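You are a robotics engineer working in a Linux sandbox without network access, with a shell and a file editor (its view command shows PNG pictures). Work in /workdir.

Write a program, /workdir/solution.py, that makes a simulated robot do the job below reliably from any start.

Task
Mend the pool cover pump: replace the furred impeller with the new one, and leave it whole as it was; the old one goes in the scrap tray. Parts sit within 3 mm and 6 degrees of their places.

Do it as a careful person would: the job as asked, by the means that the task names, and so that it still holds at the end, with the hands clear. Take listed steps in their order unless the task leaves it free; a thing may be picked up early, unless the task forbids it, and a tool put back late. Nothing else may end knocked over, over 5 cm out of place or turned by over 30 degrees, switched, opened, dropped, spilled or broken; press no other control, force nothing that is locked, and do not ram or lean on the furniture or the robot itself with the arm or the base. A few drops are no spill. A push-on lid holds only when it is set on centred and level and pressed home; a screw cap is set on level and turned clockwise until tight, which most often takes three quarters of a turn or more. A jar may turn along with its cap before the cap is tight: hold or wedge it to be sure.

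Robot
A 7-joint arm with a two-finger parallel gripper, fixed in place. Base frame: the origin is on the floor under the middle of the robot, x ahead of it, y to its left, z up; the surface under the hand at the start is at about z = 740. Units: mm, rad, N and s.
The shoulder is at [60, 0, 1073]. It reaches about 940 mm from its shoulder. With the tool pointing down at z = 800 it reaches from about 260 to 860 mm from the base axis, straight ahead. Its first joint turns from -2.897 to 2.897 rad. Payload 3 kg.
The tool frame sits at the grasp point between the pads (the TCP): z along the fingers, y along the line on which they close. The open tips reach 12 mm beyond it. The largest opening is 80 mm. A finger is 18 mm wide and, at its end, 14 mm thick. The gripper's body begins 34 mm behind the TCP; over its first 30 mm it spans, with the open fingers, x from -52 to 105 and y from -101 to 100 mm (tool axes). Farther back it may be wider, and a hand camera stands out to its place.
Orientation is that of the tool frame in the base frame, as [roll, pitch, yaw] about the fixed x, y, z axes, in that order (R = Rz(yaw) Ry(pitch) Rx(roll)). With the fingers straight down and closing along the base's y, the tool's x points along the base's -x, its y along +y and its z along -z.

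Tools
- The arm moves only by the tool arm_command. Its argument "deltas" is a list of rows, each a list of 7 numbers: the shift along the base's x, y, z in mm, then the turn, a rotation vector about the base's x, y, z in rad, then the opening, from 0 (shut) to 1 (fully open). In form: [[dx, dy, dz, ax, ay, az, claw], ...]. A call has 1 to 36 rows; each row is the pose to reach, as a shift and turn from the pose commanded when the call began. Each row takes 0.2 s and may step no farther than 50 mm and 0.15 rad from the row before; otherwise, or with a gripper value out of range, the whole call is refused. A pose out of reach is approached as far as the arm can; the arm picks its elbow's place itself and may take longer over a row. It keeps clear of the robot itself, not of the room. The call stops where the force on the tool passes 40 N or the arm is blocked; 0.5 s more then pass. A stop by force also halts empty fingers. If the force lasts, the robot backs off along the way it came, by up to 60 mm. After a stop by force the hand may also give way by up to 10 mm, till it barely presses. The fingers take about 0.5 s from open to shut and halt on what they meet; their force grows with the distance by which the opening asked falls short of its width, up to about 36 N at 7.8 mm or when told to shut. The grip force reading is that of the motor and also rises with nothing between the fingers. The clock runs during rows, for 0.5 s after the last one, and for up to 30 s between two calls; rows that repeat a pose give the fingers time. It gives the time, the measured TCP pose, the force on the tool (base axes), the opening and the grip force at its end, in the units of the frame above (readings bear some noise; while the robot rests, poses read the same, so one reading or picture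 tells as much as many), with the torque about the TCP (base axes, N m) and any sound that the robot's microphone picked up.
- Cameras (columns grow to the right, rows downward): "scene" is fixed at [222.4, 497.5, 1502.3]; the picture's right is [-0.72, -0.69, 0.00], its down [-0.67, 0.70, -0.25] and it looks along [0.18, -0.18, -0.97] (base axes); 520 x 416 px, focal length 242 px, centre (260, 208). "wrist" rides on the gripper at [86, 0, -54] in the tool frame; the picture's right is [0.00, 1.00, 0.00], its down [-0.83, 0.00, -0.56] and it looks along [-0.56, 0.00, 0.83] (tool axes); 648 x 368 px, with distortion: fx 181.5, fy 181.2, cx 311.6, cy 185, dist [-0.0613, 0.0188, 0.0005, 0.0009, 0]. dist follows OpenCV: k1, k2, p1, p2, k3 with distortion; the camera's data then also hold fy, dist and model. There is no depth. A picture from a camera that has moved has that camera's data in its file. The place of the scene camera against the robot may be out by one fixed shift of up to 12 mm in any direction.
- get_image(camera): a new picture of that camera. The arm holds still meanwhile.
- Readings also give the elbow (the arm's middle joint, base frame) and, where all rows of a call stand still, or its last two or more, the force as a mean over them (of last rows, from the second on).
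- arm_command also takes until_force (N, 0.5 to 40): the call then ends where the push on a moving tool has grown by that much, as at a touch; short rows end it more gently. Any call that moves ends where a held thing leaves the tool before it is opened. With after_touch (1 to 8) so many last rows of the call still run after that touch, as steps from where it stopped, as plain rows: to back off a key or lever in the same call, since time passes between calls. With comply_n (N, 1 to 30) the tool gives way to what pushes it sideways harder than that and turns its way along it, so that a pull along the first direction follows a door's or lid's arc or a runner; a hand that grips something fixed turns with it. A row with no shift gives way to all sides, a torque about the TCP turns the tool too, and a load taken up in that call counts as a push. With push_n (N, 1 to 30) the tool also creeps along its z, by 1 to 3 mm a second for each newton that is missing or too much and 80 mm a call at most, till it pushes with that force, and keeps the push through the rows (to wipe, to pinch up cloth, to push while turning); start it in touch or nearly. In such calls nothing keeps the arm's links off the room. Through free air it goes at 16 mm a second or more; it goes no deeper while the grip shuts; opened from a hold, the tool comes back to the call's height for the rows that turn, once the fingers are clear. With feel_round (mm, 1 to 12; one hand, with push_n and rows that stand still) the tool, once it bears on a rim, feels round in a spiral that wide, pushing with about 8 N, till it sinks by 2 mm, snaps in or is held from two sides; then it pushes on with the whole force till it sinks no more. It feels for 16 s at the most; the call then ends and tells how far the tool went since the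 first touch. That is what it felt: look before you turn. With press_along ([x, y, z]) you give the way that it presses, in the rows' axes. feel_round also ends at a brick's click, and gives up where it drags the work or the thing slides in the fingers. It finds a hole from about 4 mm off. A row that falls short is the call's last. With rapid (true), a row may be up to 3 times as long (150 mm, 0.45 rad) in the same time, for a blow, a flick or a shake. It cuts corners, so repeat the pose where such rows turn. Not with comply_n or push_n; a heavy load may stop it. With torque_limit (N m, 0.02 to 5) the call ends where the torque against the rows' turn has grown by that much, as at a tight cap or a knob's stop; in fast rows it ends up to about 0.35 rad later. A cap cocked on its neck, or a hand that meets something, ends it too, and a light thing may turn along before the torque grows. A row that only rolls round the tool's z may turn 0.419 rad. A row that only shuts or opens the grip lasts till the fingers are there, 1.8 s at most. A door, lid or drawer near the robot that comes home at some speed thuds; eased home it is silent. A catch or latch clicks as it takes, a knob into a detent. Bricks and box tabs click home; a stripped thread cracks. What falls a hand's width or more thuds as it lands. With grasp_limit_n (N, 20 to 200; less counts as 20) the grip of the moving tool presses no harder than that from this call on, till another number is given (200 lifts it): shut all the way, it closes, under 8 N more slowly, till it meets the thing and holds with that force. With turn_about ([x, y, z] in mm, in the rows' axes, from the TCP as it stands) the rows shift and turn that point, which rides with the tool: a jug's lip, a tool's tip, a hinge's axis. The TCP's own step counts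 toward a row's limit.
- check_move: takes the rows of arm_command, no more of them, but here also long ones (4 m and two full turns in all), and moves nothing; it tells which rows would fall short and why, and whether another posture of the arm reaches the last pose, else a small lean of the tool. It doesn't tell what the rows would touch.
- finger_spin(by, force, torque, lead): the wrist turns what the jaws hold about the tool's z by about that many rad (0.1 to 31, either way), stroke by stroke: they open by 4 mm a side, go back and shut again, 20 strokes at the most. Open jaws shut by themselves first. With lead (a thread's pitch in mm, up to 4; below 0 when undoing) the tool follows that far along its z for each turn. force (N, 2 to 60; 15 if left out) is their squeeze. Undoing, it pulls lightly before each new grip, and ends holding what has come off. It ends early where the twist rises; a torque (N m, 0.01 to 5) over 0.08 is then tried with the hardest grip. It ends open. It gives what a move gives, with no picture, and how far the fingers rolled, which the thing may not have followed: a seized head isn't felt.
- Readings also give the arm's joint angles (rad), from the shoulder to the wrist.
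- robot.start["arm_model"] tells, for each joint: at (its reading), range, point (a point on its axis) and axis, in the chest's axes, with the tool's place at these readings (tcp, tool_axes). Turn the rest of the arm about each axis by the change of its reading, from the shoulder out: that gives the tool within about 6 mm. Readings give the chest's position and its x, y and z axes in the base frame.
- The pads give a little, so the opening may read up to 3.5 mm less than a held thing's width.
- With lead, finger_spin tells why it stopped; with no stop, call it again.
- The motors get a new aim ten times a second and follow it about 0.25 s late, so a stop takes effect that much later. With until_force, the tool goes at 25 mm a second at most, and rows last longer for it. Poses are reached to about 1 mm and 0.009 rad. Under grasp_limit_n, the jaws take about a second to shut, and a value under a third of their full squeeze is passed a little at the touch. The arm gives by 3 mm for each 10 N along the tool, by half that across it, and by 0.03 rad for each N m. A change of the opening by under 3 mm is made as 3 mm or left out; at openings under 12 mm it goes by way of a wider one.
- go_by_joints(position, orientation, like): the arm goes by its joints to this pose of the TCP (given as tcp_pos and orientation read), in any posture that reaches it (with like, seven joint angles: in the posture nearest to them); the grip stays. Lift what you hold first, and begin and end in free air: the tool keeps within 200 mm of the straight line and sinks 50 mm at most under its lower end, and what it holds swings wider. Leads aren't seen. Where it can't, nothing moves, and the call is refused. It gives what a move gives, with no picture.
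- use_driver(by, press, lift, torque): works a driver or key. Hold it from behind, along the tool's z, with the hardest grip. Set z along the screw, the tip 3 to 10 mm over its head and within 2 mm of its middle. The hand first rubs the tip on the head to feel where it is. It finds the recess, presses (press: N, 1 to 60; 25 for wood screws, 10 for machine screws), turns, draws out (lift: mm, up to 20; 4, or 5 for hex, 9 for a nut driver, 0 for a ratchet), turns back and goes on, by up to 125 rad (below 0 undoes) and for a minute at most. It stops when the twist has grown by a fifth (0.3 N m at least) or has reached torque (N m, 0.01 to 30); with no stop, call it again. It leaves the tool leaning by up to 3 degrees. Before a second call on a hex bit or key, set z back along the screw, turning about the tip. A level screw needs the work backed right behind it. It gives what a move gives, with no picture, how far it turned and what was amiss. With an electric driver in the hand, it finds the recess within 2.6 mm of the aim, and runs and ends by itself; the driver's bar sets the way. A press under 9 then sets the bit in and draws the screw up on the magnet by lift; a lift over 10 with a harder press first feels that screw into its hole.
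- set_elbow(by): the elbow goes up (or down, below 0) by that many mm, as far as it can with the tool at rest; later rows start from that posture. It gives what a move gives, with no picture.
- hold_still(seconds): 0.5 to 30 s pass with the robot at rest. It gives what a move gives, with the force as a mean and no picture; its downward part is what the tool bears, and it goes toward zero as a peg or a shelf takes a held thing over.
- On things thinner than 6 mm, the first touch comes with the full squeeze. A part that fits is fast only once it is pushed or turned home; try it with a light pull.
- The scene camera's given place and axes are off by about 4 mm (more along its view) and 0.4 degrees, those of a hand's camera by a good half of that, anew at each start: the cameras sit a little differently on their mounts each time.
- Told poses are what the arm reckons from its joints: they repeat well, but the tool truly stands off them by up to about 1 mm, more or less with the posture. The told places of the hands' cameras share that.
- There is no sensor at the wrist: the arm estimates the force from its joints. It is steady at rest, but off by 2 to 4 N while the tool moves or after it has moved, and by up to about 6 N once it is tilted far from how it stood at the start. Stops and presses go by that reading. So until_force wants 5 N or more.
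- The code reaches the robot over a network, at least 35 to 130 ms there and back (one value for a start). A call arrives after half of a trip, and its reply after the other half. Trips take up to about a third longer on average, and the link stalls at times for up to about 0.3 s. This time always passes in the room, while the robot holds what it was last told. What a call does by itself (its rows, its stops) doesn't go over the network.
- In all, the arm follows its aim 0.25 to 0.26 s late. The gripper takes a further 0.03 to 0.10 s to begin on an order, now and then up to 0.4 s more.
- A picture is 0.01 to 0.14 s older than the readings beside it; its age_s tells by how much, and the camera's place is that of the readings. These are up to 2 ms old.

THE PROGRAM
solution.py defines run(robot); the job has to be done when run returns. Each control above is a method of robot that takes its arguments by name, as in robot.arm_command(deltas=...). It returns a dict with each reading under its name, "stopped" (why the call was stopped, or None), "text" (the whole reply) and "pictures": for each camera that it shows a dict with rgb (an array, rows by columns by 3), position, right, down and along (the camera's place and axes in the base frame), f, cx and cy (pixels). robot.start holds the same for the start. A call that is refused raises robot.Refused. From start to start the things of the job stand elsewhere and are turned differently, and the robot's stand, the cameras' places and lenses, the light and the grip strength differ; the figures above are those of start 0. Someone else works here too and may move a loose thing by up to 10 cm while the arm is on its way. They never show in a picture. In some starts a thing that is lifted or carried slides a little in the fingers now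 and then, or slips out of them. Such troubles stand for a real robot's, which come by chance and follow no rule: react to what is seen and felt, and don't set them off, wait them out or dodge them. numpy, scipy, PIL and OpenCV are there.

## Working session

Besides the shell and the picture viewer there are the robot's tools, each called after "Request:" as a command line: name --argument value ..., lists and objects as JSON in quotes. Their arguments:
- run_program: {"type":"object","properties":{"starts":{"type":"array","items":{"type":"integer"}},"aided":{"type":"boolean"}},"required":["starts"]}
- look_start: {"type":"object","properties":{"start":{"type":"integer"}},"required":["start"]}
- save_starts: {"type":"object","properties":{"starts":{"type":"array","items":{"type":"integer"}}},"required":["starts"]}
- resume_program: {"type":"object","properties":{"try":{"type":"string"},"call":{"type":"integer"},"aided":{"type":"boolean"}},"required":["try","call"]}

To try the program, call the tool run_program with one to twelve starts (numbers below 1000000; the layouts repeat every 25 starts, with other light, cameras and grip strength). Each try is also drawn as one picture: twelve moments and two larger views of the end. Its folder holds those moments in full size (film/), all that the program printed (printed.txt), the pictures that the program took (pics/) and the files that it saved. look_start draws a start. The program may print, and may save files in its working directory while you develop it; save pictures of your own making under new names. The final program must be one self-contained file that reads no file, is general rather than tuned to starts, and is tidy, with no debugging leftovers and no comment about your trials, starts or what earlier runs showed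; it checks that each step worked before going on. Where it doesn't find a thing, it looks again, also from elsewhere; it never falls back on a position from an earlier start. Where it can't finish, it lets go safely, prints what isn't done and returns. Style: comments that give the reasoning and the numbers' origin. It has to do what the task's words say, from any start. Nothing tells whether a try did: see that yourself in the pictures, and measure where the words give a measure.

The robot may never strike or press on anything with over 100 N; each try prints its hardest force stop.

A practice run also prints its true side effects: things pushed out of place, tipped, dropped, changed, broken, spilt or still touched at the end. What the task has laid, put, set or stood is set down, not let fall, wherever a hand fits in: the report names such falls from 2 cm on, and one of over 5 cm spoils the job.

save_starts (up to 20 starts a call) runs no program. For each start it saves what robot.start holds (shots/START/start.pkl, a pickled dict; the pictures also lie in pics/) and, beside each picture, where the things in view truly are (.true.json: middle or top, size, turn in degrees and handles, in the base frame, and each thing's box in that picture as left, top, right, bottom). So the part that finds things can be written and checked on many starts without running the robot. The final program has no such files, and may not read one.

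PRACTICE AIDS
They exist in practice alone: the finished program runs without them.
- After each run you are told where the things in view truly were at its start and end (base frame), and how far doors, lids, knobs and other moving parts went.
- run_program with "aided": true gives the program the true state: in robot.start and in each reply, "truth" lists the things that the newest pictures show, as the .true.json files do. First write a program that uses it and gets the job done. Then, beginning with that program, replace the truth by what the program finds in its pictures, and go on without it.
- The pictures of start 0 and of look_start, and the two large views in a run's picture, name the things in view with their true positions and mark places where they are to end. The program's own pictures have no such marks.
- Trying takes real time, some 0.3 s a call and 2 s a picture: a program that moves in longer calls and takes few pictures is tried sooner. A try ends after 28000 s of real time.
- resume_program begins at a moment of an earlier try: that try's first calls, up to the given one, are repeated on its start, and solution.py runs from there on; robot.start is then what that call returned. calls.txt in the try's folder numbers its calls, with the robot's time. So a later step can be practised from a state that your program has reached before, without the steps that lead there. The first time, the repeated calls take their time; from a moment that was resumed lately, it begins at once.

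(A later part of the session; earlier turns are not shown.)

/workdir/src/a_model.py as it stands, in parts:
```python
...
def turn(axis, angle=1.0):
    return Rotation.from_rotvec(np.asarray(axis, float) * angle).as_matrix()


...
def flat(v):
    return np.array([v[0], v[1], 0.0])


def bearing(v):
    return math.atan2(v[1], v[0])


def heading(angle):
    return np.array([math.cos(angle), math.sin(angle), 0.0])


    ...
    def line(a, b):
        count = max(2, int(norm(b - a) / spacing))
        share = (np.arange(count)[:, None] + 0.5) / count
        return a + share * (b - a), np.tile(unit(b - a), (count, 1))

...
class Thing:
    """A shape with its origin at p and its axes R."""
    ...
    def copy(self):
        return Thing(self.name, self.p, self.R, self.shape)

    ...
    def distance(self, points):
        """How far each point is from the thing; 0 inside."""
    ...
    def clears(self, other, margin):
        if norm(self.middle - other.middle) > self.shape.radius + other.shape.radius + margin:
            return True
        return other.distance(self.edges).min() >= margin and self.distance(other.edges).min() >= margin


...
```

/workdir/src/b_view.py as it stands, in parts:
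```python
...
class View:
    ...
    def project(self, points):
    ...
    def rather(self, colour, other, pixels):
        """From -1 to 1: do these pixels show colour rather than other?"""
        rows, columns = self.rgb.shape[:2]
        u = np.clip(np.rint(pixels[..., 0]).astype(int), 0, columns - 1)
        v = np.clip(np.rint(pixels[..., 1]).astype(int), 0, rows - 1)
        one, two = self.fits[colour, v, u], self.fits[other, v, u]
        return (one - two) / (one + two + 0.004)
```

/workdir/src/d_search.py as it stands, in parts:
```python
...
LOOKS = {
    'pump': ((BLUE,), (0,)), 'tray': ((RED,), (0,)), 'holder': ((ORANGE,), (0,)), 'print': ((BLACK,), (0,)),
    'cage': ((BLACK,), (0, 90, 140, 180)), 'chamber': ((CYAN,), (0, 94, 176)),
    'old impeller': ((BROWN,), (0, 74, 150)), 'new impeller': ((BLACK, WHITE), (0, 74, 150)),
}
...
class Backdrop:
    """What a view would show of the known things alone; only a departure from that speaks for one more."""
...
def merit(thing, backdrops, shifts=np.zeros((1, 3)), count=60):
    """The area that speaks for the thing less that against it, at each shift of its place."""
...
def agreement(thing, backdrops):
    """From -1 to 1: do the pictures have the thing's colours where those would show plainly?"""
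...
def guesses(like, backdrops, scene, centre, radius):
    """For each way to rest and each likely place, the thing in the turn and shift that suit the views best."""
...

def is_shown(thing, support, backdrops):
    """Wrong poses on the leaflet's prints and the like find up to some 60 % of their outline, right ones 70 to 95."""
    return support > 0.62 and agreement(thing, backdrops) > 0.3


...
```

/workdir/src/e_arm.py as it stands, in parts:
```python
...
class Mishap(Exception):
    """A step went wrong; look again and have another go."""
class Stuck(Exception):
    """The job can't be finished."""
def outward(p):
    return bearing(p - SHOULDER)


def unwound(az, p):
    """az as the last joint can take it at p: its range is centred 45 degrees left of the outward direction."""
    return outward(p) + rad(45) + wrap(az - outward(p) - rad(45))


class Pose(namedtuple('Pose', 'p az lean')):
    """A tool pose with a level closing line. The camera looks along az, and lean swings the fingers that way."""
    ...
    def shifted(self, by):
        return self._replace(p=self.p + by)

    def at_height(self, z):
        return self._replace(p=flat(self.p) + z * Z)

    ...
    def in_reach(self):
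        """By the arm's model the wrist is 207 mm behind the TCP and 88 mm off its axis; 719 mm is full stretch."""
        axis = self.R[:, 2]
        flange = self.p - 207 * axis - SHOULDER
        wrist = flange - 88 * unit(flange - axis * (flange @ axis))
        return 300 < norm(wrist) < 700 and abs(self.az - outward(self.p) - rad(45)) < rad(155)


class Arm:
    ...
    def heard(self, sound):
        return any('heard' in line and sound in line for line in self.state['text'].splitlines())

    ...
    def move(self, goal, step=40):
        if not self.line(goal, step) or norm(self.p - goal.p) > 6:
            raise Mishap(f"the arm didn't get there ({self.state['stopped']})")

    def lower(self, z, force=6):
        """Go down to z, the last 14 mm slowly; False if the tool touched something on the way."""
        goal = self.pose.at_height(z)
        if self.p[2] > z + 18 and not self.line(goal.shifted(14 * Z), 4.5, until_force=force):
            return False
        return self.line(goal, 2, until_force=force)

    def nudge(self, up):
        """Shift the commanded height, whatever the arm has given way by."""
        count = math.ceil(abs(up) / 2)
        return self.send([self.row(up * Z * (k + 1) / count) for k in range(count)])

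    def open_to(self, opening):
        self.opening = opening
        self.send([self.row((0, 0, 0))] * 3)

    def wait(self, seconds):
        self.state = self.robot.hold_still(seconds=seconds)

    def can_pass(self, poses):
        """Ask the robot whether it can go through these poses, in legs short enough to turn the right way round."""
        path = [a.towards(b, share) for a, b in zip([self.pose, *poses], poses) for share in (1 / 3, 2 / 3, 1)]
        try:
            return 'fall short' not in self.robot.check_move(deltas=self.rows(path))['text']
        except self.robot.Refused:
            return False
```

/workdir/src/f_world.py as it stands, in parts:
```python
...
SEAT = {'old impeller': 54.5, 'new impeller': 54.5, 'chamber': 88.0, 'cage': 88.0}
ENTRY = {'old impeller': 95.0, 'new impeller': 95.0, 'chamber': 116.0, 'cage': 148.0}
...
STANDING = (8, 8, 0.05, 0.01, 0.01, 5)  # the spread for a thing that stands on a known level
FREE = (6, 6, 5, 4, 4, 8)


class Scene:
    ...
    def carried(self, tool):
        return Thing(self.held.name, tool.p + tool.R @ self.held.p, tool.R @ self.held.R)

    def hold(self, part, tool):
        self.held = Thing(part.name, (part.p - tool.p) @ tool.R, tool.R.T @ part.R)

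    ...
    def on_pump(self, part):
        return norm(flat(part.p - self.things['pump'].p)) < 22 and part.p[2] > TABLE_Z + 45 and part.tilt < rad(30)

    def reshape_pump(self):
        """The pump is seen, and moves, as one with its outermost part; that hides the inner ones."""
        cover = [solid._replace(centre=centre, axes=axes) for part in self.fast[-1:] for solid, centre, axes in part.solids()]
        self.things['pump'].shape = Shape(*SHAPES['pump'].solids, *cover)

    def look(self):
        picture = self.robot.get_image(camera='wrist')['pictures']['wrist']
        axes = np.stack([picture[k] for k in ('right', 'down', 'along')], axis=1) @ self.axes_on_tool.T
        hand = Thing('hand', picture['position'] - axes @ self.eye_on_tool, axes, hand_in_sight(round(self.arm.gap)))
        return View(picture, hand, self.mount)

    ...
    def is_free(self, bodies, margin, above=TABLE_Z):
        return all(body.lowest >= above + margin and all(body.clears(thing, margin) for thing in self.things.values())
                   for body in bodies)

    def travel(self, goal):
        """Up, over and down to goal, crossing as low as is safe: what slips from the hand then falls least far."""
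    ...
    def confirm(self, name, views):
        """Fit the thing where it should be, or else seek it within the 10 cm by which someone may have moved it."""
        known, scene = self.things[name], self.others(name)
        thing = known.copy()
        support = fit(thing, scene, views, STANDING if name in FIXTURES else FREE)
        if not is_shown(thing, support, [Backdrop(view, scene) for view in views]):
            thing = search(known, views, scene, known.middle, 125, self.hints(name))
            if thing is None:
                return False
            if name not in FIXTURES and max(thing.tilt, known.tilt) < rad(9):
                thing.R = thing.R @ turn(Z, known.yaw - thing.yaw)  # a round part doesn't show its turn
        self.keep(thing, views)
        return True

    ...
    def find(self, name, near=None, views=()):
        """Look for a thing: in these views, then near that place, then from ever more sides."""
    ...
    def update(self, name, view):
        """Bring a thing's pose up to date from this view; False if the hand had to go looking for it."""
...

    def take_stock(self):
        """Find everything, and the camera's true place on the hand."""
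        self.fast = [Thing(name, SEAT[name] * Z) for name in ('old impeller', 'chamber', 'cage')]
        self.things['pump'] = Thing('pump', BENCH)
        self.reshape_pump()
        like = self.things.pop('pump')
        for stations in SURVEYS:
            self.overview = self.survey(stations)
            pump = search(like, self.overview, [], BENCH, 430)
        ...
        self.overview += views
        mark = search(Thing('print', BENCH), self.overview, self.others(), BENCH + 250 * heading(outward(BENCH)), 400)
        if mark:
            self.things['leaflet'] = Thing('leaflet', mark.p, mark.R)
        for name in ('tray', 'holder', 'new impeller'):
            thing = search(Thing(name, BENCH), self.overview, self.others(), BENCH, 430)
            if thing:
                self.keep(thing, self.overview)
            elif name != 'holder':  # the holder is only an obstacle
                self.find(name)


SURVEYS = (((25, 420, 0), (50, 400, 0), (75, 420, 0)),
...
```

```bash
cd /workdir; export OMP_NUM_THREADS=1 OPENBLAS_NUM_THREADS=1; python - <<'E'
s=open('src/d_search.py').read()
a=s.index('def is_shown')
s=s[:a]+'''def best_fit(trials, backdrops, scene, spread):
    """Fit each trial pose and give the one that the views bear out best, or None if they bear out none."""
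    best, best_value = None, 0
    for thing in trials:
        support = fit(thing, scene, [backdrop.view for backdrop in backdrops], spread)
        value = merit(thing, backdrops)[0] * support ** 3
        # A right pose finds 70 to 95 % of its outline; a chance likeness finds about half.
        if value > best_value and support > 0.62 and agreement(thing, backdrops) > 0.3:
            best, best_value = thing, value
    return best


def spread_of(thing):
    return (8, 8, 0.3, 0.02, 0.02, 12) if thing.name in FIXTURES else (8, 8, 5, 4, 4, 12)


def search(like, views, scene, centre, radius, hints=()):
    """A thing like this within about radius of centre, or near one of the hinted poses; None if none shows."""
    backdrops = [Backdrop(view, scene) for view in views]
    return best_fit([*hints, *guesses(like, backdrops, scene, centre, radius)], backdrops, scene, spread_of(like))
'''
open('src/d_search.py','w').write(s)
s=open('src/f_world.py').read()
s=s.replace('''        thing = known.copy()
        support = fit(thing, scene, views, STANDING if name in FIXTURES else FREE)
        if not is_shown(thing, support, [Backdrop(view, scene) for view in views]):
''','''        thing = best_fit([known.copy()], [Backdrop(view, scene) for view in views], scene, spread_of(known))
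        if thing is None:
''').replace("FREE = (6, 6, 5, 4, 4, 8)\n","")
s=s.replace('''    def take_stock(self):''','''    def check_hold(self, view):
        """Measure how the held part sits now: it may have slid down in the fingers, or swung between them."""
        believed, scene = self.carried(view.hand), self.others(self.held.name)
        backdrops, part = [Backdrop(view, scene)], None
        for swings in ((0,), range(-90, 91, 12)) if self.arm.gap > 4 else ():
            trials = []
            for swing, slide in itertools.product(swings, range(0, 21, 5)):
                R = turn(view.hand.R[:, 1], rad(swing))
                trials.append(Thing(believed.name, view.hand.p + R @ (believed.p - view.hand.p) - slide * Z, R @ believed.R))
            part = part or best_fit(trials, backdrops, scene, (5, 5, 5, 4, 4, 0.01))
        if part is None:
            raise Mishap(f"I can't see the {believed.name} in the hand")
        if part.R[:, 2] @ believed.R[:, 2] > math.cos(rad(5)):  # one picture tells a tilt to a few degrees only
            part = Thing(part.name, believed.p + part.middle - believed.middle, believed.R)
            fit(part, scene, [view], (4, 4, 4, 0.01, 0.01, 0.01), (3, 2, 2))
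        self.hold(part, view.hand)

    def take_stock(self):''')
s=s.replace('''            elif name != 'holder':  # the holder is only an obstacle
                self.find(name)
''','''            elif name != 'holder':  # the holder is only an obstacle
                self.find(name)
        return True
''')
open('src/f_world.py','w').write(s)
E
cat > src/g_job.py <<'E'


# ------------------------------------------------------------------ the job
# Where on its axis each part may be taken (height of the TCP over its foot, width there), best first.
# The cage goes by its knob, since a pad can catch in its slots; the chamber by its wall, since the foam is soft.
# An impeller goes by its wheel: deep where there is room, by the vanes alone in the well, or by its magnet.
WHEEL = ((45, 41), (50, 41), (55.5, 41), (57.5, 41), (20, 19))
GRIPS = {'cage': ((81, 21), (83, 21), (15, 65)), 'chamber': ((32, 57), (22, 57)),
         'old impeller': WHEEL, 'new impeller': WHEEL}
HOVER = 48  # from this far over a grasp the camera sees the whole part beyond the fingers
PRESS = 34  # push fits take up to about 25 N, and the force reading may be 6 N off

# A place for a part: its cost in planning, where, the point under the part's middle, and its tilt (None: as it is).
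Target = namedtuple('Target', 'cost where spot tilt')
Plan = namedtuple('Plan', 'grasp width opening release target')


def strain(az, lean, p):
    """The hand works best looking outward and leaning a little that way."""
    return ((lean - rad(10)) / rad(20)) ** 2 + ((az - outward(p)) / rad(60)) ** 2


def fingertip_drop(lean):
    return 12 * math.cos(lean) + 9 * abs(math.sin(lean))


class Job(Scene):
    def __init__(self, robot):
        super().__init__(robot)
        self.home_yaw = {}  # how each part was turned on the pump
        self.todo = []

    # -------------------------------------------------------------- planning
    def parking_spots(self, name):
        """Bare table near the pump, well away from everything else; the best few, with their costs."""
        pump = self.things['pump'].p
        spots = np.array([flat(SHOULDER) + far * heading(outward(pump) + rad(way)) + TABLE_Z * Z
                          for far in range(470, 701, 15) for way in range(-28, 29, 2)])
        room = np.min([thing.distance(spots + up * Z) for thing in self.others(name) for up in (5, 30, 60)], axis=0)
        ring = spots + np.array([r * heading(rad(a)) for r in (25, 70) for a in range(0, 360, 45)])[:, None]
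        bare = np.max([view.rather(TABLE, GREY, view.project(ring)) * view.inside(view.project(ring))
                       for view in self.overview], axis=0).mean(axis=0)
        # The open hand is 200 mm wide, so 125 mm to the next thing leaves room to take either of them.
        cost = np.maximum(125 - room, 0) / 8 + norm(spots - pump, axis=1) / 100 + 10 * np.maximum(0.7 - bare, 0)
        found = []
        while len(found) < 3:
            found.append((cost.min(), spots[np.argmin(cost)]))
            cost[norm(spots - found[-1][1], axis=1) < 70] = np.inf
        return found

    def targets(self, part, where):
        """Where the part may go now. What can't get there in one go is set on the table first, more upright."""
        spots = self.parking_spots(part.name)
        tilts = [rad(tilt) for tilt in LOOKS[part.name][1] if tilt == 0 or rad(tilt + 25) < part.tilt]
        found = [Target(20 + 25 * rank + cost, 'table', spot, tilt)
                 for rank, tilt in enumerate([*tilts, None]) for cost, spot in spots]
        if where == 'pump' and part.tilt < rad(30):
            found.append(Target(0, where, self.seated(part.name).p, 0))
        if where == 'tray':
            tray = self.things['tray']
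            found += [Target((abs(a) + abs(b)) / 40, where, tray.p + tray.R @ (a, b, 4), 0 if part.tilt < rad(30) else None)
                      for a in (-24, 0, 24) for b in (-16, 0, 16)]
        return found

    def grasps(self, part):
        """Each way to take the part, whatever is in the way: (cost, pose, width, whether it can be tipped so)."""
        if part.tilt > rad(9):
            ways = bearing(part.R[:, 2]) + np.radians((0, 180))
        elif 'impeller' in part.name:  # the pads close on two opposite vanes
            ways = part.yaw + np.radians(range(90, 450, 60))
        else:
            ways = outward(part.p) + np.radians(range(0, 360, 20))
        holds = [(3 * rank, part.at(height), width, ways, True) for rank, (height, width) in enumerate(GRIPS[part.name])]
        if abs(part.tilt - rad(90)) < rad(25) and part.name != 'cage':  # short enough to be taken end to end
            holds.append((15, part.middle, 62, ways + rad(90), False))
        for cost, p, width, ways, tips in holds:
            for way, lean in itertools.product(ways, np.radians(range(-65, 61, 5))):
                pose = Pose(p, unwound(way, p), lean)
                if pose.in_reach() and pose.shifted(70 * Z).in_reach():
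                    yield cost + strain(pose.az, lean, p), pose, width, tips

    def turns(self, part, grasp, target):
        """The hand's headings and lean that give the part the target's tilt, and on the pump its old turn."""
        axis = part.R[:, 2]
        tipped = math.atan2(axis @ heading(grasp.az), axis[2])
        lean = grasp.lean + (0 if target.tilt is None else tipped - math.copysign(target.tilt, tipped))
        ways = outward(target.spot) + np.radians((0, -45, 45, 90, 180))
        if target.where == 'pump':
            ways = grasp.az + self.things['pump'].yaw + self.home_yaw[part.name] - part.yaw
            ways += np.radians(range(0, 360, 60) if 'impeller' in part.name else (0,))
        for az in (unwound(way, target.spot) for way in ways) if abs(lean) < rad(66) else ():
            # A part that is left lying is easiest to take again with its top toward the robot.
            away = (target.tilt != 0 and target.where == 'table') * math.sin(tipped) * math.cos(az - outward(target.spot))
            yield strain(az, lean, target.spot) + 6 * max(away, 0), az, lean

    def landing(self, target, az, lean):
        """The tool pose in which the held part rests on the target."""
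        pose = Pose(np.zeros(3), az, lean)
        part = self.carried(pose)
        pose = pose.shifted(target.spot - flat(part.middle) - (part.p[2] if part.tilt < rad(3) else part.lowest) * Z)
        if target.where == 'pump' and 'impeller' in part.name:
            # The fingers can't follow into the collar. The last few mm the impeller slides down its well alone.
            pose = pose.at_height(max(pose.p[2], TABLE_Z + ENTRY[part.name] + 2 + fingertip_drop(lean)))
        return pose

    def room_to_open(self, pose, part, width):
        """An opening with which the hand can go straight down to pose, round the part, and up again; or None."""
        others = [thing for thing in self.things.values() if thing.name != part.name]

        def fits(gap, ups):
            return all(hand.lowest > TABLE_Z + 2 and hand.clears(part, 0.5) and all(hand.clears(t, 2) for t in others)
                       for hand in (pose.shifted(up * Z).hand(gap) for up in ups))

        if pose.in_reach() and fits(width + 6, (0,)):
            gaps = (min(gap, FULL_OPENING) for gap in (width + 22, width + 12, 70) if gap > width)
            return next((gap for gap in gaps if fits(gap, (0, 7, 16, 28, 45, 70))), None)
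        return None

    def plan(self, part, where):
        """The cheapest pair of grasp and release that is clear of everything and that the arm can do."""
        targets, grasps = self.targets(part, where), list(self.grasps(part))
        options = sorted((cost + target.cost + extra, k, n, az, lean)
                         for k, (cost, grasp, _, tips) in enumerate(grasps)
                         for n, target in enumerate(targets) if tips or target.tilt is None
                         for extra, az, lean in self.turns(part, grasp, target))
        openings, refusals = {}, 0
        for _, k, n, az, lean in options:
            _, grasp, width, _ = grasps[k]
            if k not in openings:
                openings[k] = self.room_to_open(grasp, part, width)
            if not openings[k]:
                continue
            self.hold(part, grasp)
            release = self.landing(targets[n], az, lean)
            result, self.held = self.carried(release), None
            if not (release.shifted(70 * Z).in_reach() and self.room_to_open(release, result, width)):
                continue
            if self.arm.can_pass([grasp.shifted(90 * Z), grasp, grasp.shifted(90 * Z), release.shifted(90 * Z), release]):
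                return Plan(grasp, width, openings[k], release, targets[n])
            refusals += 1
            if refusals % 3 == 0:
                openings[k] = None
            if refusals > 40:
                break
        raise Mishap(f"I see no way to take the {part.name}")

    # -------------------------------------------------------------- handling
    def refresh(self, name):
        """Look at a part from where the hand is; False if it is not about where it was thought to be."""
        before, view = self.things[name].copy(), self.look()
        if self.on_pump(before):
            pump = self.things['pump'].copy()
            if not self.update('pump', view):
                view = self.look()
            moved = self.things['pump'].R @ pump.R.T
            self.things[name] = Thing(name, self.things['pump'].p + moved @ (before.p - pump.p), moved @ before.R)
        stayed, now = self.update(name, view), self.things[name]
        return stayed and norm(now.middle - before.middle) < 7 and now.R[:, 2] @ before.R[:, 2] > math.cos(rad(12))

    def pick(self, name, where):
        """Take the part in hand, once two looks agree on where it is; gives the plan."""
        settled = False
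        for _ in range(6):
            part = self.things[name]
            plan = self.plan(part, where)
            self.arm.opening = plan.opening
            self.travel(plan.grasp.shifted(HOVER * Z))
            if settled:
                break
            settled = self.refresh(name)
        else:
            raise Mishap(f"the {name} keeps moving")
        self.arm.lower(plan.grasp.p[2], force=8)
        if self.arm.p[2] > plan.grasp.p[2] + 4:
            raise Mishap(f"the fingers met something over the {name}")

        # A last look with the part between the open fingers; from this close it is good to a fraction of a mm.
        found = self.confirm(name, [self.look()])
        shift = flat(self.things[name].middle - part.middle + plan.grasp.p - self.arm.p)
        if not found or norm(shift) > 6 or self.things[name].R[:, 2] @ part.R[:, 2] < math.cos(rad(15)):
            raise Mishap(f"the {name} isn't between the fingers")
        if norm(shift) > 0.8:
            self.arm.line(self.arm.pose.shifted(shift), 2, until_force=8)
        self.arm.open_to(0)
        if not 0.6 * plan.width < self.arm.gap < plan.width + 6:
            self.arm.open_to(plan.opening)
            raise Mishap(f"the fingers didn't close on the {name} as they should")
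        self.hold(self.things.pop(name), self.arm)
        return plan

    def lift(self):
        """The first 14 mm slowly: a push fit lets go within them, and the load must then be the part's alone."""
        start = self.arm.pose
        if not self.arm.line(start.shifted(14 * Z), 2):
            raise Mishap(f"the lift was cut short ({self.arm.state['stopped']})")
        if self.arm.push < -12:
            self.arm.line(start, 2)
            self.release(self.arm.gap + 20)
            raise Mishap("the part didn't come free")

    def release(self, opening):
        """Take the load off, open, and rise to where the part can be seen."""
        if self.arm.push > 4:
            self.arm.nudge(0.35 * self.arm.push)  # the arm gives by 0.3 mm a newton, the pads a little more
        self.things[self.held.name], self.held = self.carried(self.arm), None
        self.arm.open_to(opening)
        self.arm.move(self.arm.pose.shifted(HOVER * Z), 12)

    def aim(self, target):
        """The landing pose for the part as it now sits in the hand."""
        pose, part = self.arm.pose, self.carried(self.arm)
        tipped = math.atan2(part.R[:, 2] @ heading(pose.az), part.R[2, 2])
        lean = pose.lean + (0 if target.tilt is None else tipped - math.copysign(target.tilt, tipped))
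        landing = self.landing(target, pose.az, lean)
        if abs(lean - pose.lean) > rad(3) and not self.is_free([landing.hand(self.arm.gap)], 1):
            return self.landing(target, pose.az, pose.lean)
        return landing

    def set_down(self, plan):
        """Carry the part to its place on the table or in the tray, and let go once it touches."""
        name, target = self.held.name, plan.target
        tray = self.things['tray'].copy()
        self.travel(plan.release.shifted(45 * Z))
        view = self.look()
        self.check_hold(view)
        if target.where == 'tray':
            self.update('tray', view)
            target = target._replace(spot=target.spot + self.things['tray'].p - tray.p)
        landing = self.aim(target)
        self.travel(landing.shifted(24 * Z))
        if self.arm.lower(landing.p[2] - 8):
            raise Mishap(f"the {name} touched nothing")
        if self.arm.gap < 4 or self.arm.p[2] > landing.p[2] + 5:
            self.check_hold(self.look())
            if self.carried(self.arm).lowest > target.spot[2] + 6:
                raise Mishap(f"something is in the {name}'s way")
        self.release(self.room_to_open(self.arm.pose.shifted(2 * Z), self.carried(self.arm), plan.width) or plan.width + 12)
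        self.update(name, self.look())

    def insert(self, plan):
        """Lower the held part onto its seat. Where it catches on a rim, try again a little to each side."""
        name = self.held.name
        over = plan.release.shifted((TABLE_Z + ENTRY[name] + 14 - self.carried(plan.release).p[2]) * Z)
        # The fits leave about 2 mm of play, and the pictures are least sure along the camera's heading.
        for ahead, left in ((0, 0), (0, 0), (1.6, 0), (-1.6, 0), (0, 1.6), (0, -1.6), (3, 0), (-3, 0)):
            self.travel(over)
            view = self.look()
            self.check_hold(view)
            self.update('pump', view)
            seat = self.seated(name).p
            target = plan.target._replace(spot=seat + turn(Z, over.az) @ (ahead, left, 0))
            landing = self.aim(target)._replace(az=over.az) if False else self.aim(target)
            over = landing.shifted((TABLE_Z + ENTRY[name] + 8 - self.carried(landing).p[2]) * Z)
            self.travel(over)
            self.arm.move(self.arm.pose.shifted(flat(target.spot - self.carried(self.arm).p)), 2)
            self.arm.lower(landing.p[2] - (0 if 'impeller' in name else 4))
            if self.is_in(name):
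                return
        raise Mishap(f"the {name} won't go onto its seat")

    def is_in(self, name):
        """After lowering: is the held part on its seat, and if it is a push fit, has it snapped home?"""
        seat = self.seated(name).p[2]
        depth = 20 if 'impeller' in name else 7
        if self.arm.gap < 4 or self.carried(self.arm).p[2] > seat + min(depth, 3 + 14 * ('impeller' in name)):
            self.check_hold(self.look())  # an early touch may only mean that it has slid down in the fingers
        if self.carried(self.arm).p[2] > seat + depth:
            return False
        if 'impeller' in name:
            return True
        if self.arm.p[2] - seat > GRIPS[name][0][0] + 9:
            return True  # too little of it is left between the pads to press by; it is taken anew
        for _ in range(14):
            if self.arm.heard('snap'):
                self.home = name
                return True
            if self.arm.push > PRESS:
                break
            self.arm.nudge(-3 if self.arm.push < PRESS - 8 else -1.5)
        self.arm.line(self.arm.pose.shifted(20 * Z), 3)
        return False

    def handle(self, name, where):
        """One move of the part toward where it is wanted."""
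        plan = self.pick(name, where)
        self.home = None
        if plan.target.where != 'pump':
            self.lift()
            return self.set_down(plan)
        part = self.carried(self.arm)
        if not (self.on_pump(part) and part.p[2] < plan.target.spot[2] + 3 and self.is_in(name)):
            self.lift()
            self.insert(plan)
        self.release(min(plan.width + 20, FULL_OPENING))
        self.refresh(name)

    def recover(self):
        """After a mishap: put down what is still held, or find what has fallen."""
        self.arm.wait(2)  # what fell may still be rolling
        if self.held and self.arm.gap > 4:
            self.arm.line(self.arm.pose.shifted(20 * Z), 4)
            spot = self.parking_spots(self.held.name)[0][1]
            landing = self.landing(Target(0, 'table', spot, None), outward(spot), self.arm.pose.lean)
            self.travel(landing.shifted(50 * Z))
            self.arm.lower(TABLE_Z + 12)
            self.release(min(self.arm.gap + 20, FULL_OPENING))
            return
        fallen, self.held = self.held and self.carried(self.arm), None
        if self.arm.gap < 4:
            self.arm.open_to(40)
        self.arm.line(self.arm.pose.at_height(min(self.arm.p[2] + 70, 1045)), 12)
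        self.arm.open_to(FULL_OPENING)
        if fallen:
            self.lost = (fallen.name, fallen.middle)

    # -------------------------------------------------------------- the steps; each gives True once it is done
    def loosen(self, name):
        """From now on this part is a thing of its own."""
        if self.fast and self.fast[-1].name == name:
            self.fast.pop()
            self.things[name] = self.seated(name)
            self.reshape_pump()

    def take_off(self, name):
        self.loosen(name)
        self.home_yaw[name] = 0.0
        if self.things[name].lowest < TABLE_Z + 20:
            return True
        self.handle(name, 'table')

    def in_tray(self, part):
        tray = self.things['tray']
        inside = (part.middle - tray.p) @ tray.R
        return abs(inside[0]) < 50 and abs(inside[1]) < 40 and part.lowest < TABLE_Z + 10

    def scrap(self, name):
        self.loosen(name)
        if 'new impeller' not in self.home_yaw:
            self.travel(self.plan(self.things[name], 'tray').grasp.shifted(HOVER * Z))
            self.refresh(name)
            self.home_yaw['new impeller'] = self.things[name].yaw - self.things['pump'].yaw
        if self.in_tray(self.things[name]):
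            return True
        self.handle(name, 'tray')

    def put_on(self, name):
        part, pump = self.things[name], self.things['pump']
        seated = norm(part.p - self.seated(name).p) < 3 and part.tilt < rad(6)
        if seated and ('impeller' in name or self.home == name):
            self.fast.append(Thing(name, SEAT[name] * Z, pump.R.T @ self.things.pop(name).R))
            self.reshape_pump()
            return True
        self.handle(name, 'pump')

    def attempt(self, step, *names):
        failed = False
        for _ in range(12):
            try:
                if failed:
                    self.recover()
                failed = False
                if self.lost:
                    self.find(*self.lost, [self.look()])
                    self.lost = None
                if step(*names):
                    return
            except (Mishap, self.robot.Refused) as mishap:
                print(f"{mishap}; trying again")
                failed = True
        raise Stuck("it failed too often")

    home = lost = None

    def mend(self):
        self.todo = [("find the things", self.take_stock), ("take off the cage", self.take_off, 'cage'),
                     ("take off the chamber", self.take_off, 'chamber'),
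                     ("put the old impeller in the tray", self.scrap, 'old impeller'),
                     ("fit the new impeller", self.put_on, 'new impeller'),
                     ("refit the chamber", self.put_on, 'chamber'), ("refit the cage", self.put_on, 'cage')]
        while self.todo:
            self.attempt(*self.todo[0][1:])
            self.todo.pop(0)


def run(robot):
    job = Job(robot)
    try:
        job.mend()
        print("The pump is mended.")
    except Stuck as reason:
        print(f"Stopped: {reason}. Not done: {'; '.join(step[0] for step in job.todo)}.")
    job.recover()
E
sed -i 's/landing = self.aim(target)._replace(az=over.az) if False else self.aim(target)/landing = self.aim(target)/' src/g_job.py
cat > tail.py <<'E'


# ---- development logging
import pickle as _pk, time as _t, traceback as _tb
_log=open('log.txt','w'); _T={}; _J=[None]; _n=[0]
_NM={'pool cover pump':'pump','strainer cage':'cage','pump chamber':'chamber','furred impeller':'old impeller','new impeller':'new impeller','scrap':'tray','impeller holder':'holder'}
np.set_printoptions(suppress=True,precision=1,linewidth=200)
def L(*a): print('%6.1f'%_J[0].arm.state['clock'],*a,file=_log,flush=True)
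def _ps(p): return '%s az%.0f l%.0f'%(np.round(p.p,1),np.degrees(p.az-outward(p.p)),np.degrees(p.lean))
def _ts(t):
    s='%s p%s tilt%.0f yaw%.0f'%(t.name,t.p,np.degrees(t.tilt),np.degrees(t.yaw))
    if t.name in _T and _T[t.name][1]==_n[0]:
        r=_T[t.name][0]; c=np.array(r.get('centre',r.get('top'))); m=t.at({'pump':47.5,'cage':42.5,'chamber':30,'holder':16,'tray':4}.get(t.name,30.5))+(9*t.R[:,0] if t.name=='pump' else 0)
        s+=' ERR%s true tilt %s yaw %s'%(m-c,r.get('tilt'),r['yaw'])
    return s
class _Rob:
    def __init__(s,r): s.r=r; s.start=r.start; s.Refused=r.Refused; s.calls=0
    def __getattr__(s,k):
        def f(**kw):
            s.calls+=1; r=getattr(s.r,k)(**kw)
            if k=='get_image':
                _n[0]+=1
                for t in r.get('truth',[]):
                    if t['name'] in _NM: _T[_NM[t['name']]]=(t,_n[0])
            elif k=='check_move':
                if 'short' in r['text']: L('   check_move',r['text'][:150])
            else:
                h=[x for x in r['text'].split('\n') if 'heard' in x]
                if r['stopped'] or h: L('   #%d'%s.calls,(r['stopped'] or '')[:110],h,'z',r['tcp_pos'][2],'F',r['ft_force'],'gap',r['finger_gap'])
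            return r
        return f
def _wrap(cls,name,pre=None,post=None):
    f=getattr(cls,name)
    def g(self,*a,**k):
        if pre: pre(self,*a,**k)
        try: r=f(self,*a,**k)
        except (Mishap,Stuck) as e:
            if not hasattr(e,'seen'): e.seen=1; L('!! #%d'%self.robot.calls,name,repr(e))
            raise
        if post: post(self,r,*a,**k)
        return r
    setattr(cls,name,g)
def _save(self,v):
    _pk.dump(dict(pic=dict(rgb=v.rgb.astype(np.uint8),position=v.told_eye,right=v.told_axes[:,0],down=v.told_axes[:,1],along=v.told_axes[:,2],f=v.f[0],fy=v.f[1],cx=v.centre[0]+.5,cy=v.centre[1]+.5,dist=v.dist),hand=(v.hand.p,v.hand.R,self.arm.gap),mount=self.mount.copy(),
        things=[(t.name,t.p,t.R) for t in self.others()],fast=[(t.name,t.p,t.R) for t in self.fast],held=self.held and self.held.name,truth={k:t for k,(t,n) in _T.items() if n==_n[0]}),open('v%03d.pkl'%_n[0],'wb'))
_wrap(Scene,'look',post=_save)
_wrap(Scene,'keep',post=lambda s,r,t,v:L(' v%d keep'%_n[0],_ts(t)))
_wrap(Scene,'confirm',post=lambda s,r,n,v:r or L(' v%d NOT CONFIRMED'%_n[0],n,_T.get(n)))
_wrap(Scene,'find',pre=lambda s,n,*a:L('FIND',n))
_wrap(Scene,'check_hold',post=lambda s,r,v:L(' v%d hold'%_n[0],s.held.p,_ts(s.carried(v.hand)),'gap',s.arm.gap))
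_wrap(Scene,'take_stock',post=lambda s,r:L('mount',s.mount[:3],np.degrees(s.mount[3:]),_ts(s.things['pump']),list(s.things)))
_wrap(Job,'plan',post=lambda s,r,p,w:L(' plan',p.name,_ps(r.grasp),'w',r.width,r.opening,'->',r.target.where,r.target.tilt,_ps(r.release)))
_wrap(Job,'pick',post=lambda s,r,n,w:L(' picked',n,s.held.p,'gap',s.arm.gap))
_wrap(Job,'is_in',pre=lambda s,n:L(' is_in? foot',s.carried(s.arm).p-s.seated(n).p,'F',s.arm.state['ft_force']),post=lambda s,r,n:L(' is_in',r,'foot',s.carried(s.arm).p-s.seated(n).p,'F',s.arm.state['ft_force']))
_wrap(Job,'handle',pre=lambda s,n,w:L('HANDLE #%d'%s.robot.calls,n,w))
for _k in ('set_down','insert','lift','recover','travel','attempt'): _wrap(Job,_k)
_init=Job.__init__
def _i(self,r): _J[0]=self; _init(self,r)
Job.__init__=_i
_run=run
def run(robot):
    t=_t.process_time()
    try: _run(_Rob(robot))
    except Exception: L(_tb.format_exc()); raise
    L('END cpu %.0f'%(_t.process_time()-t),'pics',_n[0])
E
cat > mk.sh <<'E'
#!/bin/bash
# mk.sh dev: with logging; mk.sh: the plain program
cd /workdir; cat src/*.py > solution.py; [ "$1" = dev ] && cat tail.py $2 >> solution.py; python -c "import ast;ast.parse(open('solution.py').read())"
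E
./mk.sh dev; wc -l solution.py
```

```text
1371 solution.py
```

Request:
run_program --starts '[2]' --aided true

```text
start 2: the program ran to its end; ended at 379 s after 215 calls; force stops 0; side effects: none; picture: runs/014_start2/film.png
truly, at the start (base frame, mm): pool cover pump middle [528.0, 648.0, 787.0], turned -44.0 degrees; new impeller middle [357.0, 622.0, 770.0], turned -63.0 degrees; filter foam middle [522.0, 655.0, 874.0], turned -44.0 degrees; pump chamber middle [522.0, 655.0, 858.0], turned -44.0 degrees; strainer cage middle [522.0, 655.0, 871.0], turned -44.0 degrees; scrap top [240.0, 750.0, 744.0], turned -45.0 degrees; impeller holder middle [537.0, 438.0, 756.0], turned -45.0 degrees
truly, at the end (base frame, mm): pool cover pump middle [528.0, 648.0, 787.0], turned -44.0 degrees; new impeller middle [357.0, 622.0, 770.0], turned -63.0 degrees; strainer cage middle [522.0, 655.0, 871.0], turned -44.0 degrees; scrap top [240.0, 750.0, 744.0], turned -45.0 degrees; impeller holder middle [537.0, 438.0, 756.0], turned -45.0 degrees; leaflet middle [670.0, 817.0, 873.0], turned -50.0 degrees; scrap tray middle [240.0, 750.0, 752.0], turned -45.0 degrees
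the pump wasn't where I saw it; trying again
the pump wasn't where I saw it; trying again
the pump wasn't where I saw it; trying again
the pump wasn't where I saw it; trying again
the pump wasn't where I saw it; trying again
the pump wasn't where I saw it; trying again
the pump wasn't where I saw it; trying again
the pump wasn't where I saw it; trying again
the pump wasn't where I saw it; trying again
the pump wasn't where I saw it; trying again
the pump wasn't where I saw it; trying again
the pump wasn't where I saw it; trying again
Stopped: it failed too often. Not done: find the things; take off the cage; take off the chamber; put the old impeller in the tray; fit the new impeller; refit the chamber; refit the cage.
```

```bash
cd /workdir; ls; wc -l src/*.py tail.py; cat mk.sh; cat src/a_model.py
```

```text
ba.py
dv.py
e1.py
e10.py
e2.py
e3.py
e4.py
e5.py
e6.py
e7.py
e8.py
e9.py
hist.py
lib.py
lib2.py
mk.sh
mont.py
pics
pr.sh
runs
shots
solution.py
src
start0
summ.py
t1.py
t2.py
t3.py
t4.py
t5.py
t6.py
t7.py
t8.py
t9.py
tail.py
  231 src/a_model.py
   94 src/b_view.py
   94 src/c_fit.py
  127 src/d_search.py
  134 src/e_arm.py
  234 src/f_world.py
  392 src/g_job.py
   65 tail.py
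 1371 total
#!/bin/bash
# mk.sh dev: with logging; mk.sh: the plain program
cd /workdir; cat src/*.py > solution.py; [ "$1" = dev ] && cat tail.py $2 >> solution.py; python -c "import ast;ast.parse(open('solution.py').read())"
"""Mend the pool cover pump: swap the furred impeller for the new one and close the pump again.

The cage and the chamber (which keeps its foam) are pulled off and parked, the old impeller is set in the scrap
tray, the new one is lowered into the well, and chamber and cage are pressed home again. Every thing is modelled
by a few drums and blocks. The same models serve to find it in the hand camera's pictures and to keep the hand
clear of it. Units: mm, rad, N; places are in the base frame.
"""
import itertools
import math
from collections import namedtuple
from functools import cached_property, lru_cache, partial

import cv2
import numpy as np
from scipy.spatial.transform import Rotation

X, Y, Z = np.eye(3)
rad = math.radians
norm = np.linalg.norm


def turn(axis, angle=1.0):
    return Rotation.from_rotvec(np.asarray(axis, float) * angle).as_matrix()


def unit(v):
    return v / np.maximum(norm(v, axis=-1, keepdims=True), 1e-9)


def flat(v):
    return np.array([v[0], v[1], 0.0])


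def bearing(v):
    return math.atan2(v[1], v[0])


def heading(angle):
    return np.array([math.cos(angle), math.sin(angle), 0.0])


def wrap(angle, period=2 * math.pi):
    return (angle + period / 2) % period - period / 2


# ------------------------------------------------------------------ shapes
TABLE_Z = 740.0
# Materials. TABLE also stands for any other background; MASK hides what is behind it and is itself not read.
TABLE, BLACK, BLUE, CYAN, RED, ORANGE, BROWN, RUST, WHITE, GREY, MASK = range(11)

Solid = namedtuple('Solid', 'colour round half centre axes')


def drum(colour, width, z0, z1, axes=np.eye(3), at=np.zeros(3)):
    return Solid(colour, True, np.array([width, width, z1 - z0]) / 2, at + axes @ Z * (z0 + z1) / 2, axes)


def block(colour, length, width, z0, z1, axes=np.eye(3), at=np.zeros(3)):
    return Solid(colour, False, np.array([length, width, z1 - z0]) / 2, at + axes @ Z * (z0 + z1) / 2, axes)


def outline(solid, eye, spacing):
    """Points and tangents on a solid's edges and on its contour as seen from eye, all in its own axes."""
    def line(a, b):
        count = max(2, int(norm(b - a) / spacing))
        share = (np.arange(count)[:, None] + 0.5) / count
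        return a + share * (b - a), np.tile(unit(b - a), (count, 1))

    half, pieces = solid.half, []
    if solid.round:
        angle = np.linspace(0, 2 * math.pi, max(12, int(2 * math.pi * half[0] / spacing)), endpoint=False)
        ring = np.stack([np.cos(angle), np.sin(angle), 0 * angle], axis=1)
        pieces += [(ring * half[0] + s * half[2] * Z, np.cross(Z, ring)) for s in (-1, 1)]
        away = math.hypot(eye[0], eye[1])
        for s in (-1, 1) if away > half[0] else ():
            side = heading(bearing(eye) + s * math.acos(half[0] / away)) * half[0]
            pieces.append(line(side - half[2] * Z, side + half[2] * Z))
    else:
        for k in range(3):
            for s, t in ((-1, -1), (-1, 1), (1, -1), (1, 1)):
                pieces.append(line(half * np.roll([-1, s, t], k), half * np.roll([1, s, t], k)))
    return np.vstack([p for p, _ in pieces]), np.vstack([t for _, t in pieces])


class Shape:
    def __init__(self, *solids):
        self.solids = solids
        self.edges = np.vstack([s.centre + outline(s, 1e4 * X, 3)[0] @ s.axes.T for s in solids])
        self.centre = (self.edges.min(axis=0) + self.edges.max(axis=0)) / 2
        self.radius = norm(self.edges - self.centre, axis=1).max() + 2


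def impeller(wheel, magnet):
    vanes = [block(wheel, 41.6, 1.6, 41, 52, turn(Z, rad(a))) for a in (0, 60, 120)]
    return Shape(drum(magnet, 19, 0.5, 38), drum(wheel, 42, 40, 41.5), drum(wheel, 11.5, 38, 60.5), *vanes)


# Sizes are those of the outlines in close pictures, so rounded edges make a few of them a little small.
# Each shape stands on its origin, with z up.
SLOPE = turn(Y, rad(25))  # the leaflet leans back by this much
FACING = SLOPE @ turn(Y, rad(-90))
SHAPES = {
    # Base plate, motor box, round housing, collar, outlet.
    'pump': Shape(block(BLACK, 115, 115, 6.5, 7.5), block(BLUE, 87, 87, 12, 49), drum(BLUE, 85.6, 49, 87),
                  drum(BLACK, 50, 87, 93.5), drum(BLACK, 17, 42, 76, turn(Y, rad(90)), 68 * Z)),
    'cage': Shape(drum(BLACK, 65, 0, 66), drum(BLACK, 21.5, 66, 84)),
    'chamber': Shape(drum(GREY, 58, 0.5, 31), drum(CYAN, 49.7, 32, 57.5), drum(GREY, 24, 57.5, 59.5)),
    'old impeller': impeller(BROWN, RUST),
    'new impeller': impeller(WHITE, BLACK),
    'tray': Shape(block(RED, 126, 106, 2, 4), *(block(RED, 2, 104, 2, 25, at=s * 63.5 * X) for s in (-1, 1)),
                  *(block(RED, 124, 2, 2, 25, at=s * 53.5 * Y) for s in (-1, 1))),
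    'holder': Shape(block(ORANGE, 70, 70, 0, 9.5), drum(ORANGE, 34, 9.5, 32)),
    # The leaflet is found by its print of the pump from above. Its other prints would pass for parts, hence the mask.
    'print': Shape(drum(BLACK, 57, 0.2, 0.3, FACING, 64 * SLOPE[:, 2]),
                   block(BLUE, 82, 82, 0.1, 0.2, FACING, 64 * SLOPE[:, 2]),
                   block(BLACK, 103, 103, 0, 0.1, FACING, 64 * SLOPE[:, 2])),
    'leaflet': Shape(block(MASK, 8, 440, 0, 310, SLOPE, 119 * Y)),
}
FIXTURES = ('pump', 'tray', 'holder', 'print')


def fingers(gap):
    """In the tool frame: each has a pad, and a shank that slants outward behind it."""
    for side in (-1, 1):
        yield block(MASK, 18, 14, -8, 12, at=side * (gap / 2 + 7) * Y)
        yield block(MASK, 20, 16, -48, 0, turn(X, side * rad(28)), side * (gap / 2 + 8.5) * Y + 2 * Z)


@lru_cache(maxsize=None)
def hand_in_sight(gap):
    return Shape(block(MASK, 70, 204, -70, -34, at=-17 * X), *fingers(gap - 1))


@lru_cache(maxsize=None)
def hand_bulk(gap):
    """Body and camera as the robot's data give them, with some room to spare, and the wrist behind them."""
    return Shape(block(MASK, 94, 212, -100, -35, at=-9 * X), block(MASK, 72, 100, -100, -39, at=73 * X),
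                 drum(MASK, 140, -260, -100), *fingers(gap))


class Thing:
    """A shape with its origin at p and its axes R."""

    def __init__(self, name, p, R=np.eye(3), shape=None):
        self.name, self.p, self.R, self.shape = name, np.array(p, float), R, shape or SHAPES[name]

    def copy(self):
        return Thing(self.name, self.p, self.R, self.shape)

    def at(self, height):
        return self.p + height * self.R[:, 2]

    @property
    def middle(self):
        return self.p + self.R @ self.shape.centre

    @property
    def tilt(self):
        return math.acos(np.clip(self.R[2, 2], -1, 1))

    @property
    def yaw(self):
        return math.atan2(self.R[1, 0] - self.R[0, 1], self.R[0, 0] + self.R[1, 1])

    @property
    def edges(self):
        return self.p + self.shape.edges @ self.R.T

    @property
    def lowest(self):
        return self.p[2] + (self.shape.edges @ self.R[2]).min()

    def solids(self):
        """Each solid with its middle and axes in the base frame."""
        return [(s, self.p + self.R @ s.centre, self.R @ s.axes) for s in self.shape.solids]

    def distance(self, points):
        """How far each point is from the thing; 0 inside."""
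        least = np.inf
        for solid, centre, axes in self.solids():
            local = np.abs((points - centre) @ axes)
            if solid.round:
                local[:, 0], local[:, 1] = np.hypot(local[:, 0], local[:, 1]), 0
            least = np.minimum(least, norm(np.maximum(local - solid.half, 0), axis=1))
        return least

    def clears(self, other, margin):
        if norm(self.middle - other.middle) > self.shape.radius + other.shape.radius + margin:
            return True
        return other.distance(self.edges).min() >= margin and self.distance(other.edges).min() >= margin


def entry_depth(solid, origin, rays):
    """How far each ray (in the solid's axes) runs till it enters the solid; inf if it misses."""
    rays = np.where(np.abs(rays) < 1e-9, 1e-9, rays)
    a, b = (-solid.half - origin) / rays, (solid.half - origin) / rays
    near, far = np.minimum(a, b), np.maximum(a, b)
    if solid.round:
        square = rays[:, 0] ** 2 + rays[:, 1] ** 2
        closest = -(rays[:, :2] @ origin[:2]) / square
        chord = closest ** 2 - (origin[:2] @ origin[:2] - solid.half[0] ** 2) / square
        root = np.sqrt(np.maximum(chord, 0))
        near = np.maximum(closest - root, near[:, 2])
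        far = np.where(chord > 0, np.minimum(closest + root, far[:, 2]), -1)
    else:
        near, far = near.max(axis=1), far.min(axis=1)
    return np.where((near < far) & (near > 0), near, np.inf)


def cast(things, origin, rays):
    """What each unit ray meets first: its depth, its colour and the id of that solid."""
    depth, colour, owner = np.full(len(rays), np.inf), np.full(len(rays), TABLE), np.zeros(len(rays), np.int64)
    for thing in things:
        to = thing.middle - origin
        some = np.flatnonzero(to @ to - np.maximum(rays @ to, 0) ** 2 < thing.shape.radius ** 2)
        for solid, centre, axes in thing.solids() if len(some) else ():
            found = entry_depth(solid, (origin - centre) @ axes, rays[some] @ axes)
            nearer = found < depth[some]
            hit = some[nearer]
            depth[hit], colour[hit], owner[hit] = found[nearer], solid.colour, id(solid)
    return depth, colour, owner


def ground(things, places):
    """The height of the table, or of the fixture that stands there, at each of these places."""
    heights = np.full(len(places), TABLE_Z)
    for thing in things:
        if thing.name in FIXTURES:
            sky = thing.p + 1e5 * Z  # rays from this far up are as good as plumb lines
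            heights = np.maximum(heights, sky[2] - cast([thing], sky, unit(np.c_[places[:, :2], heights] - sky))[0])
    return heights
```

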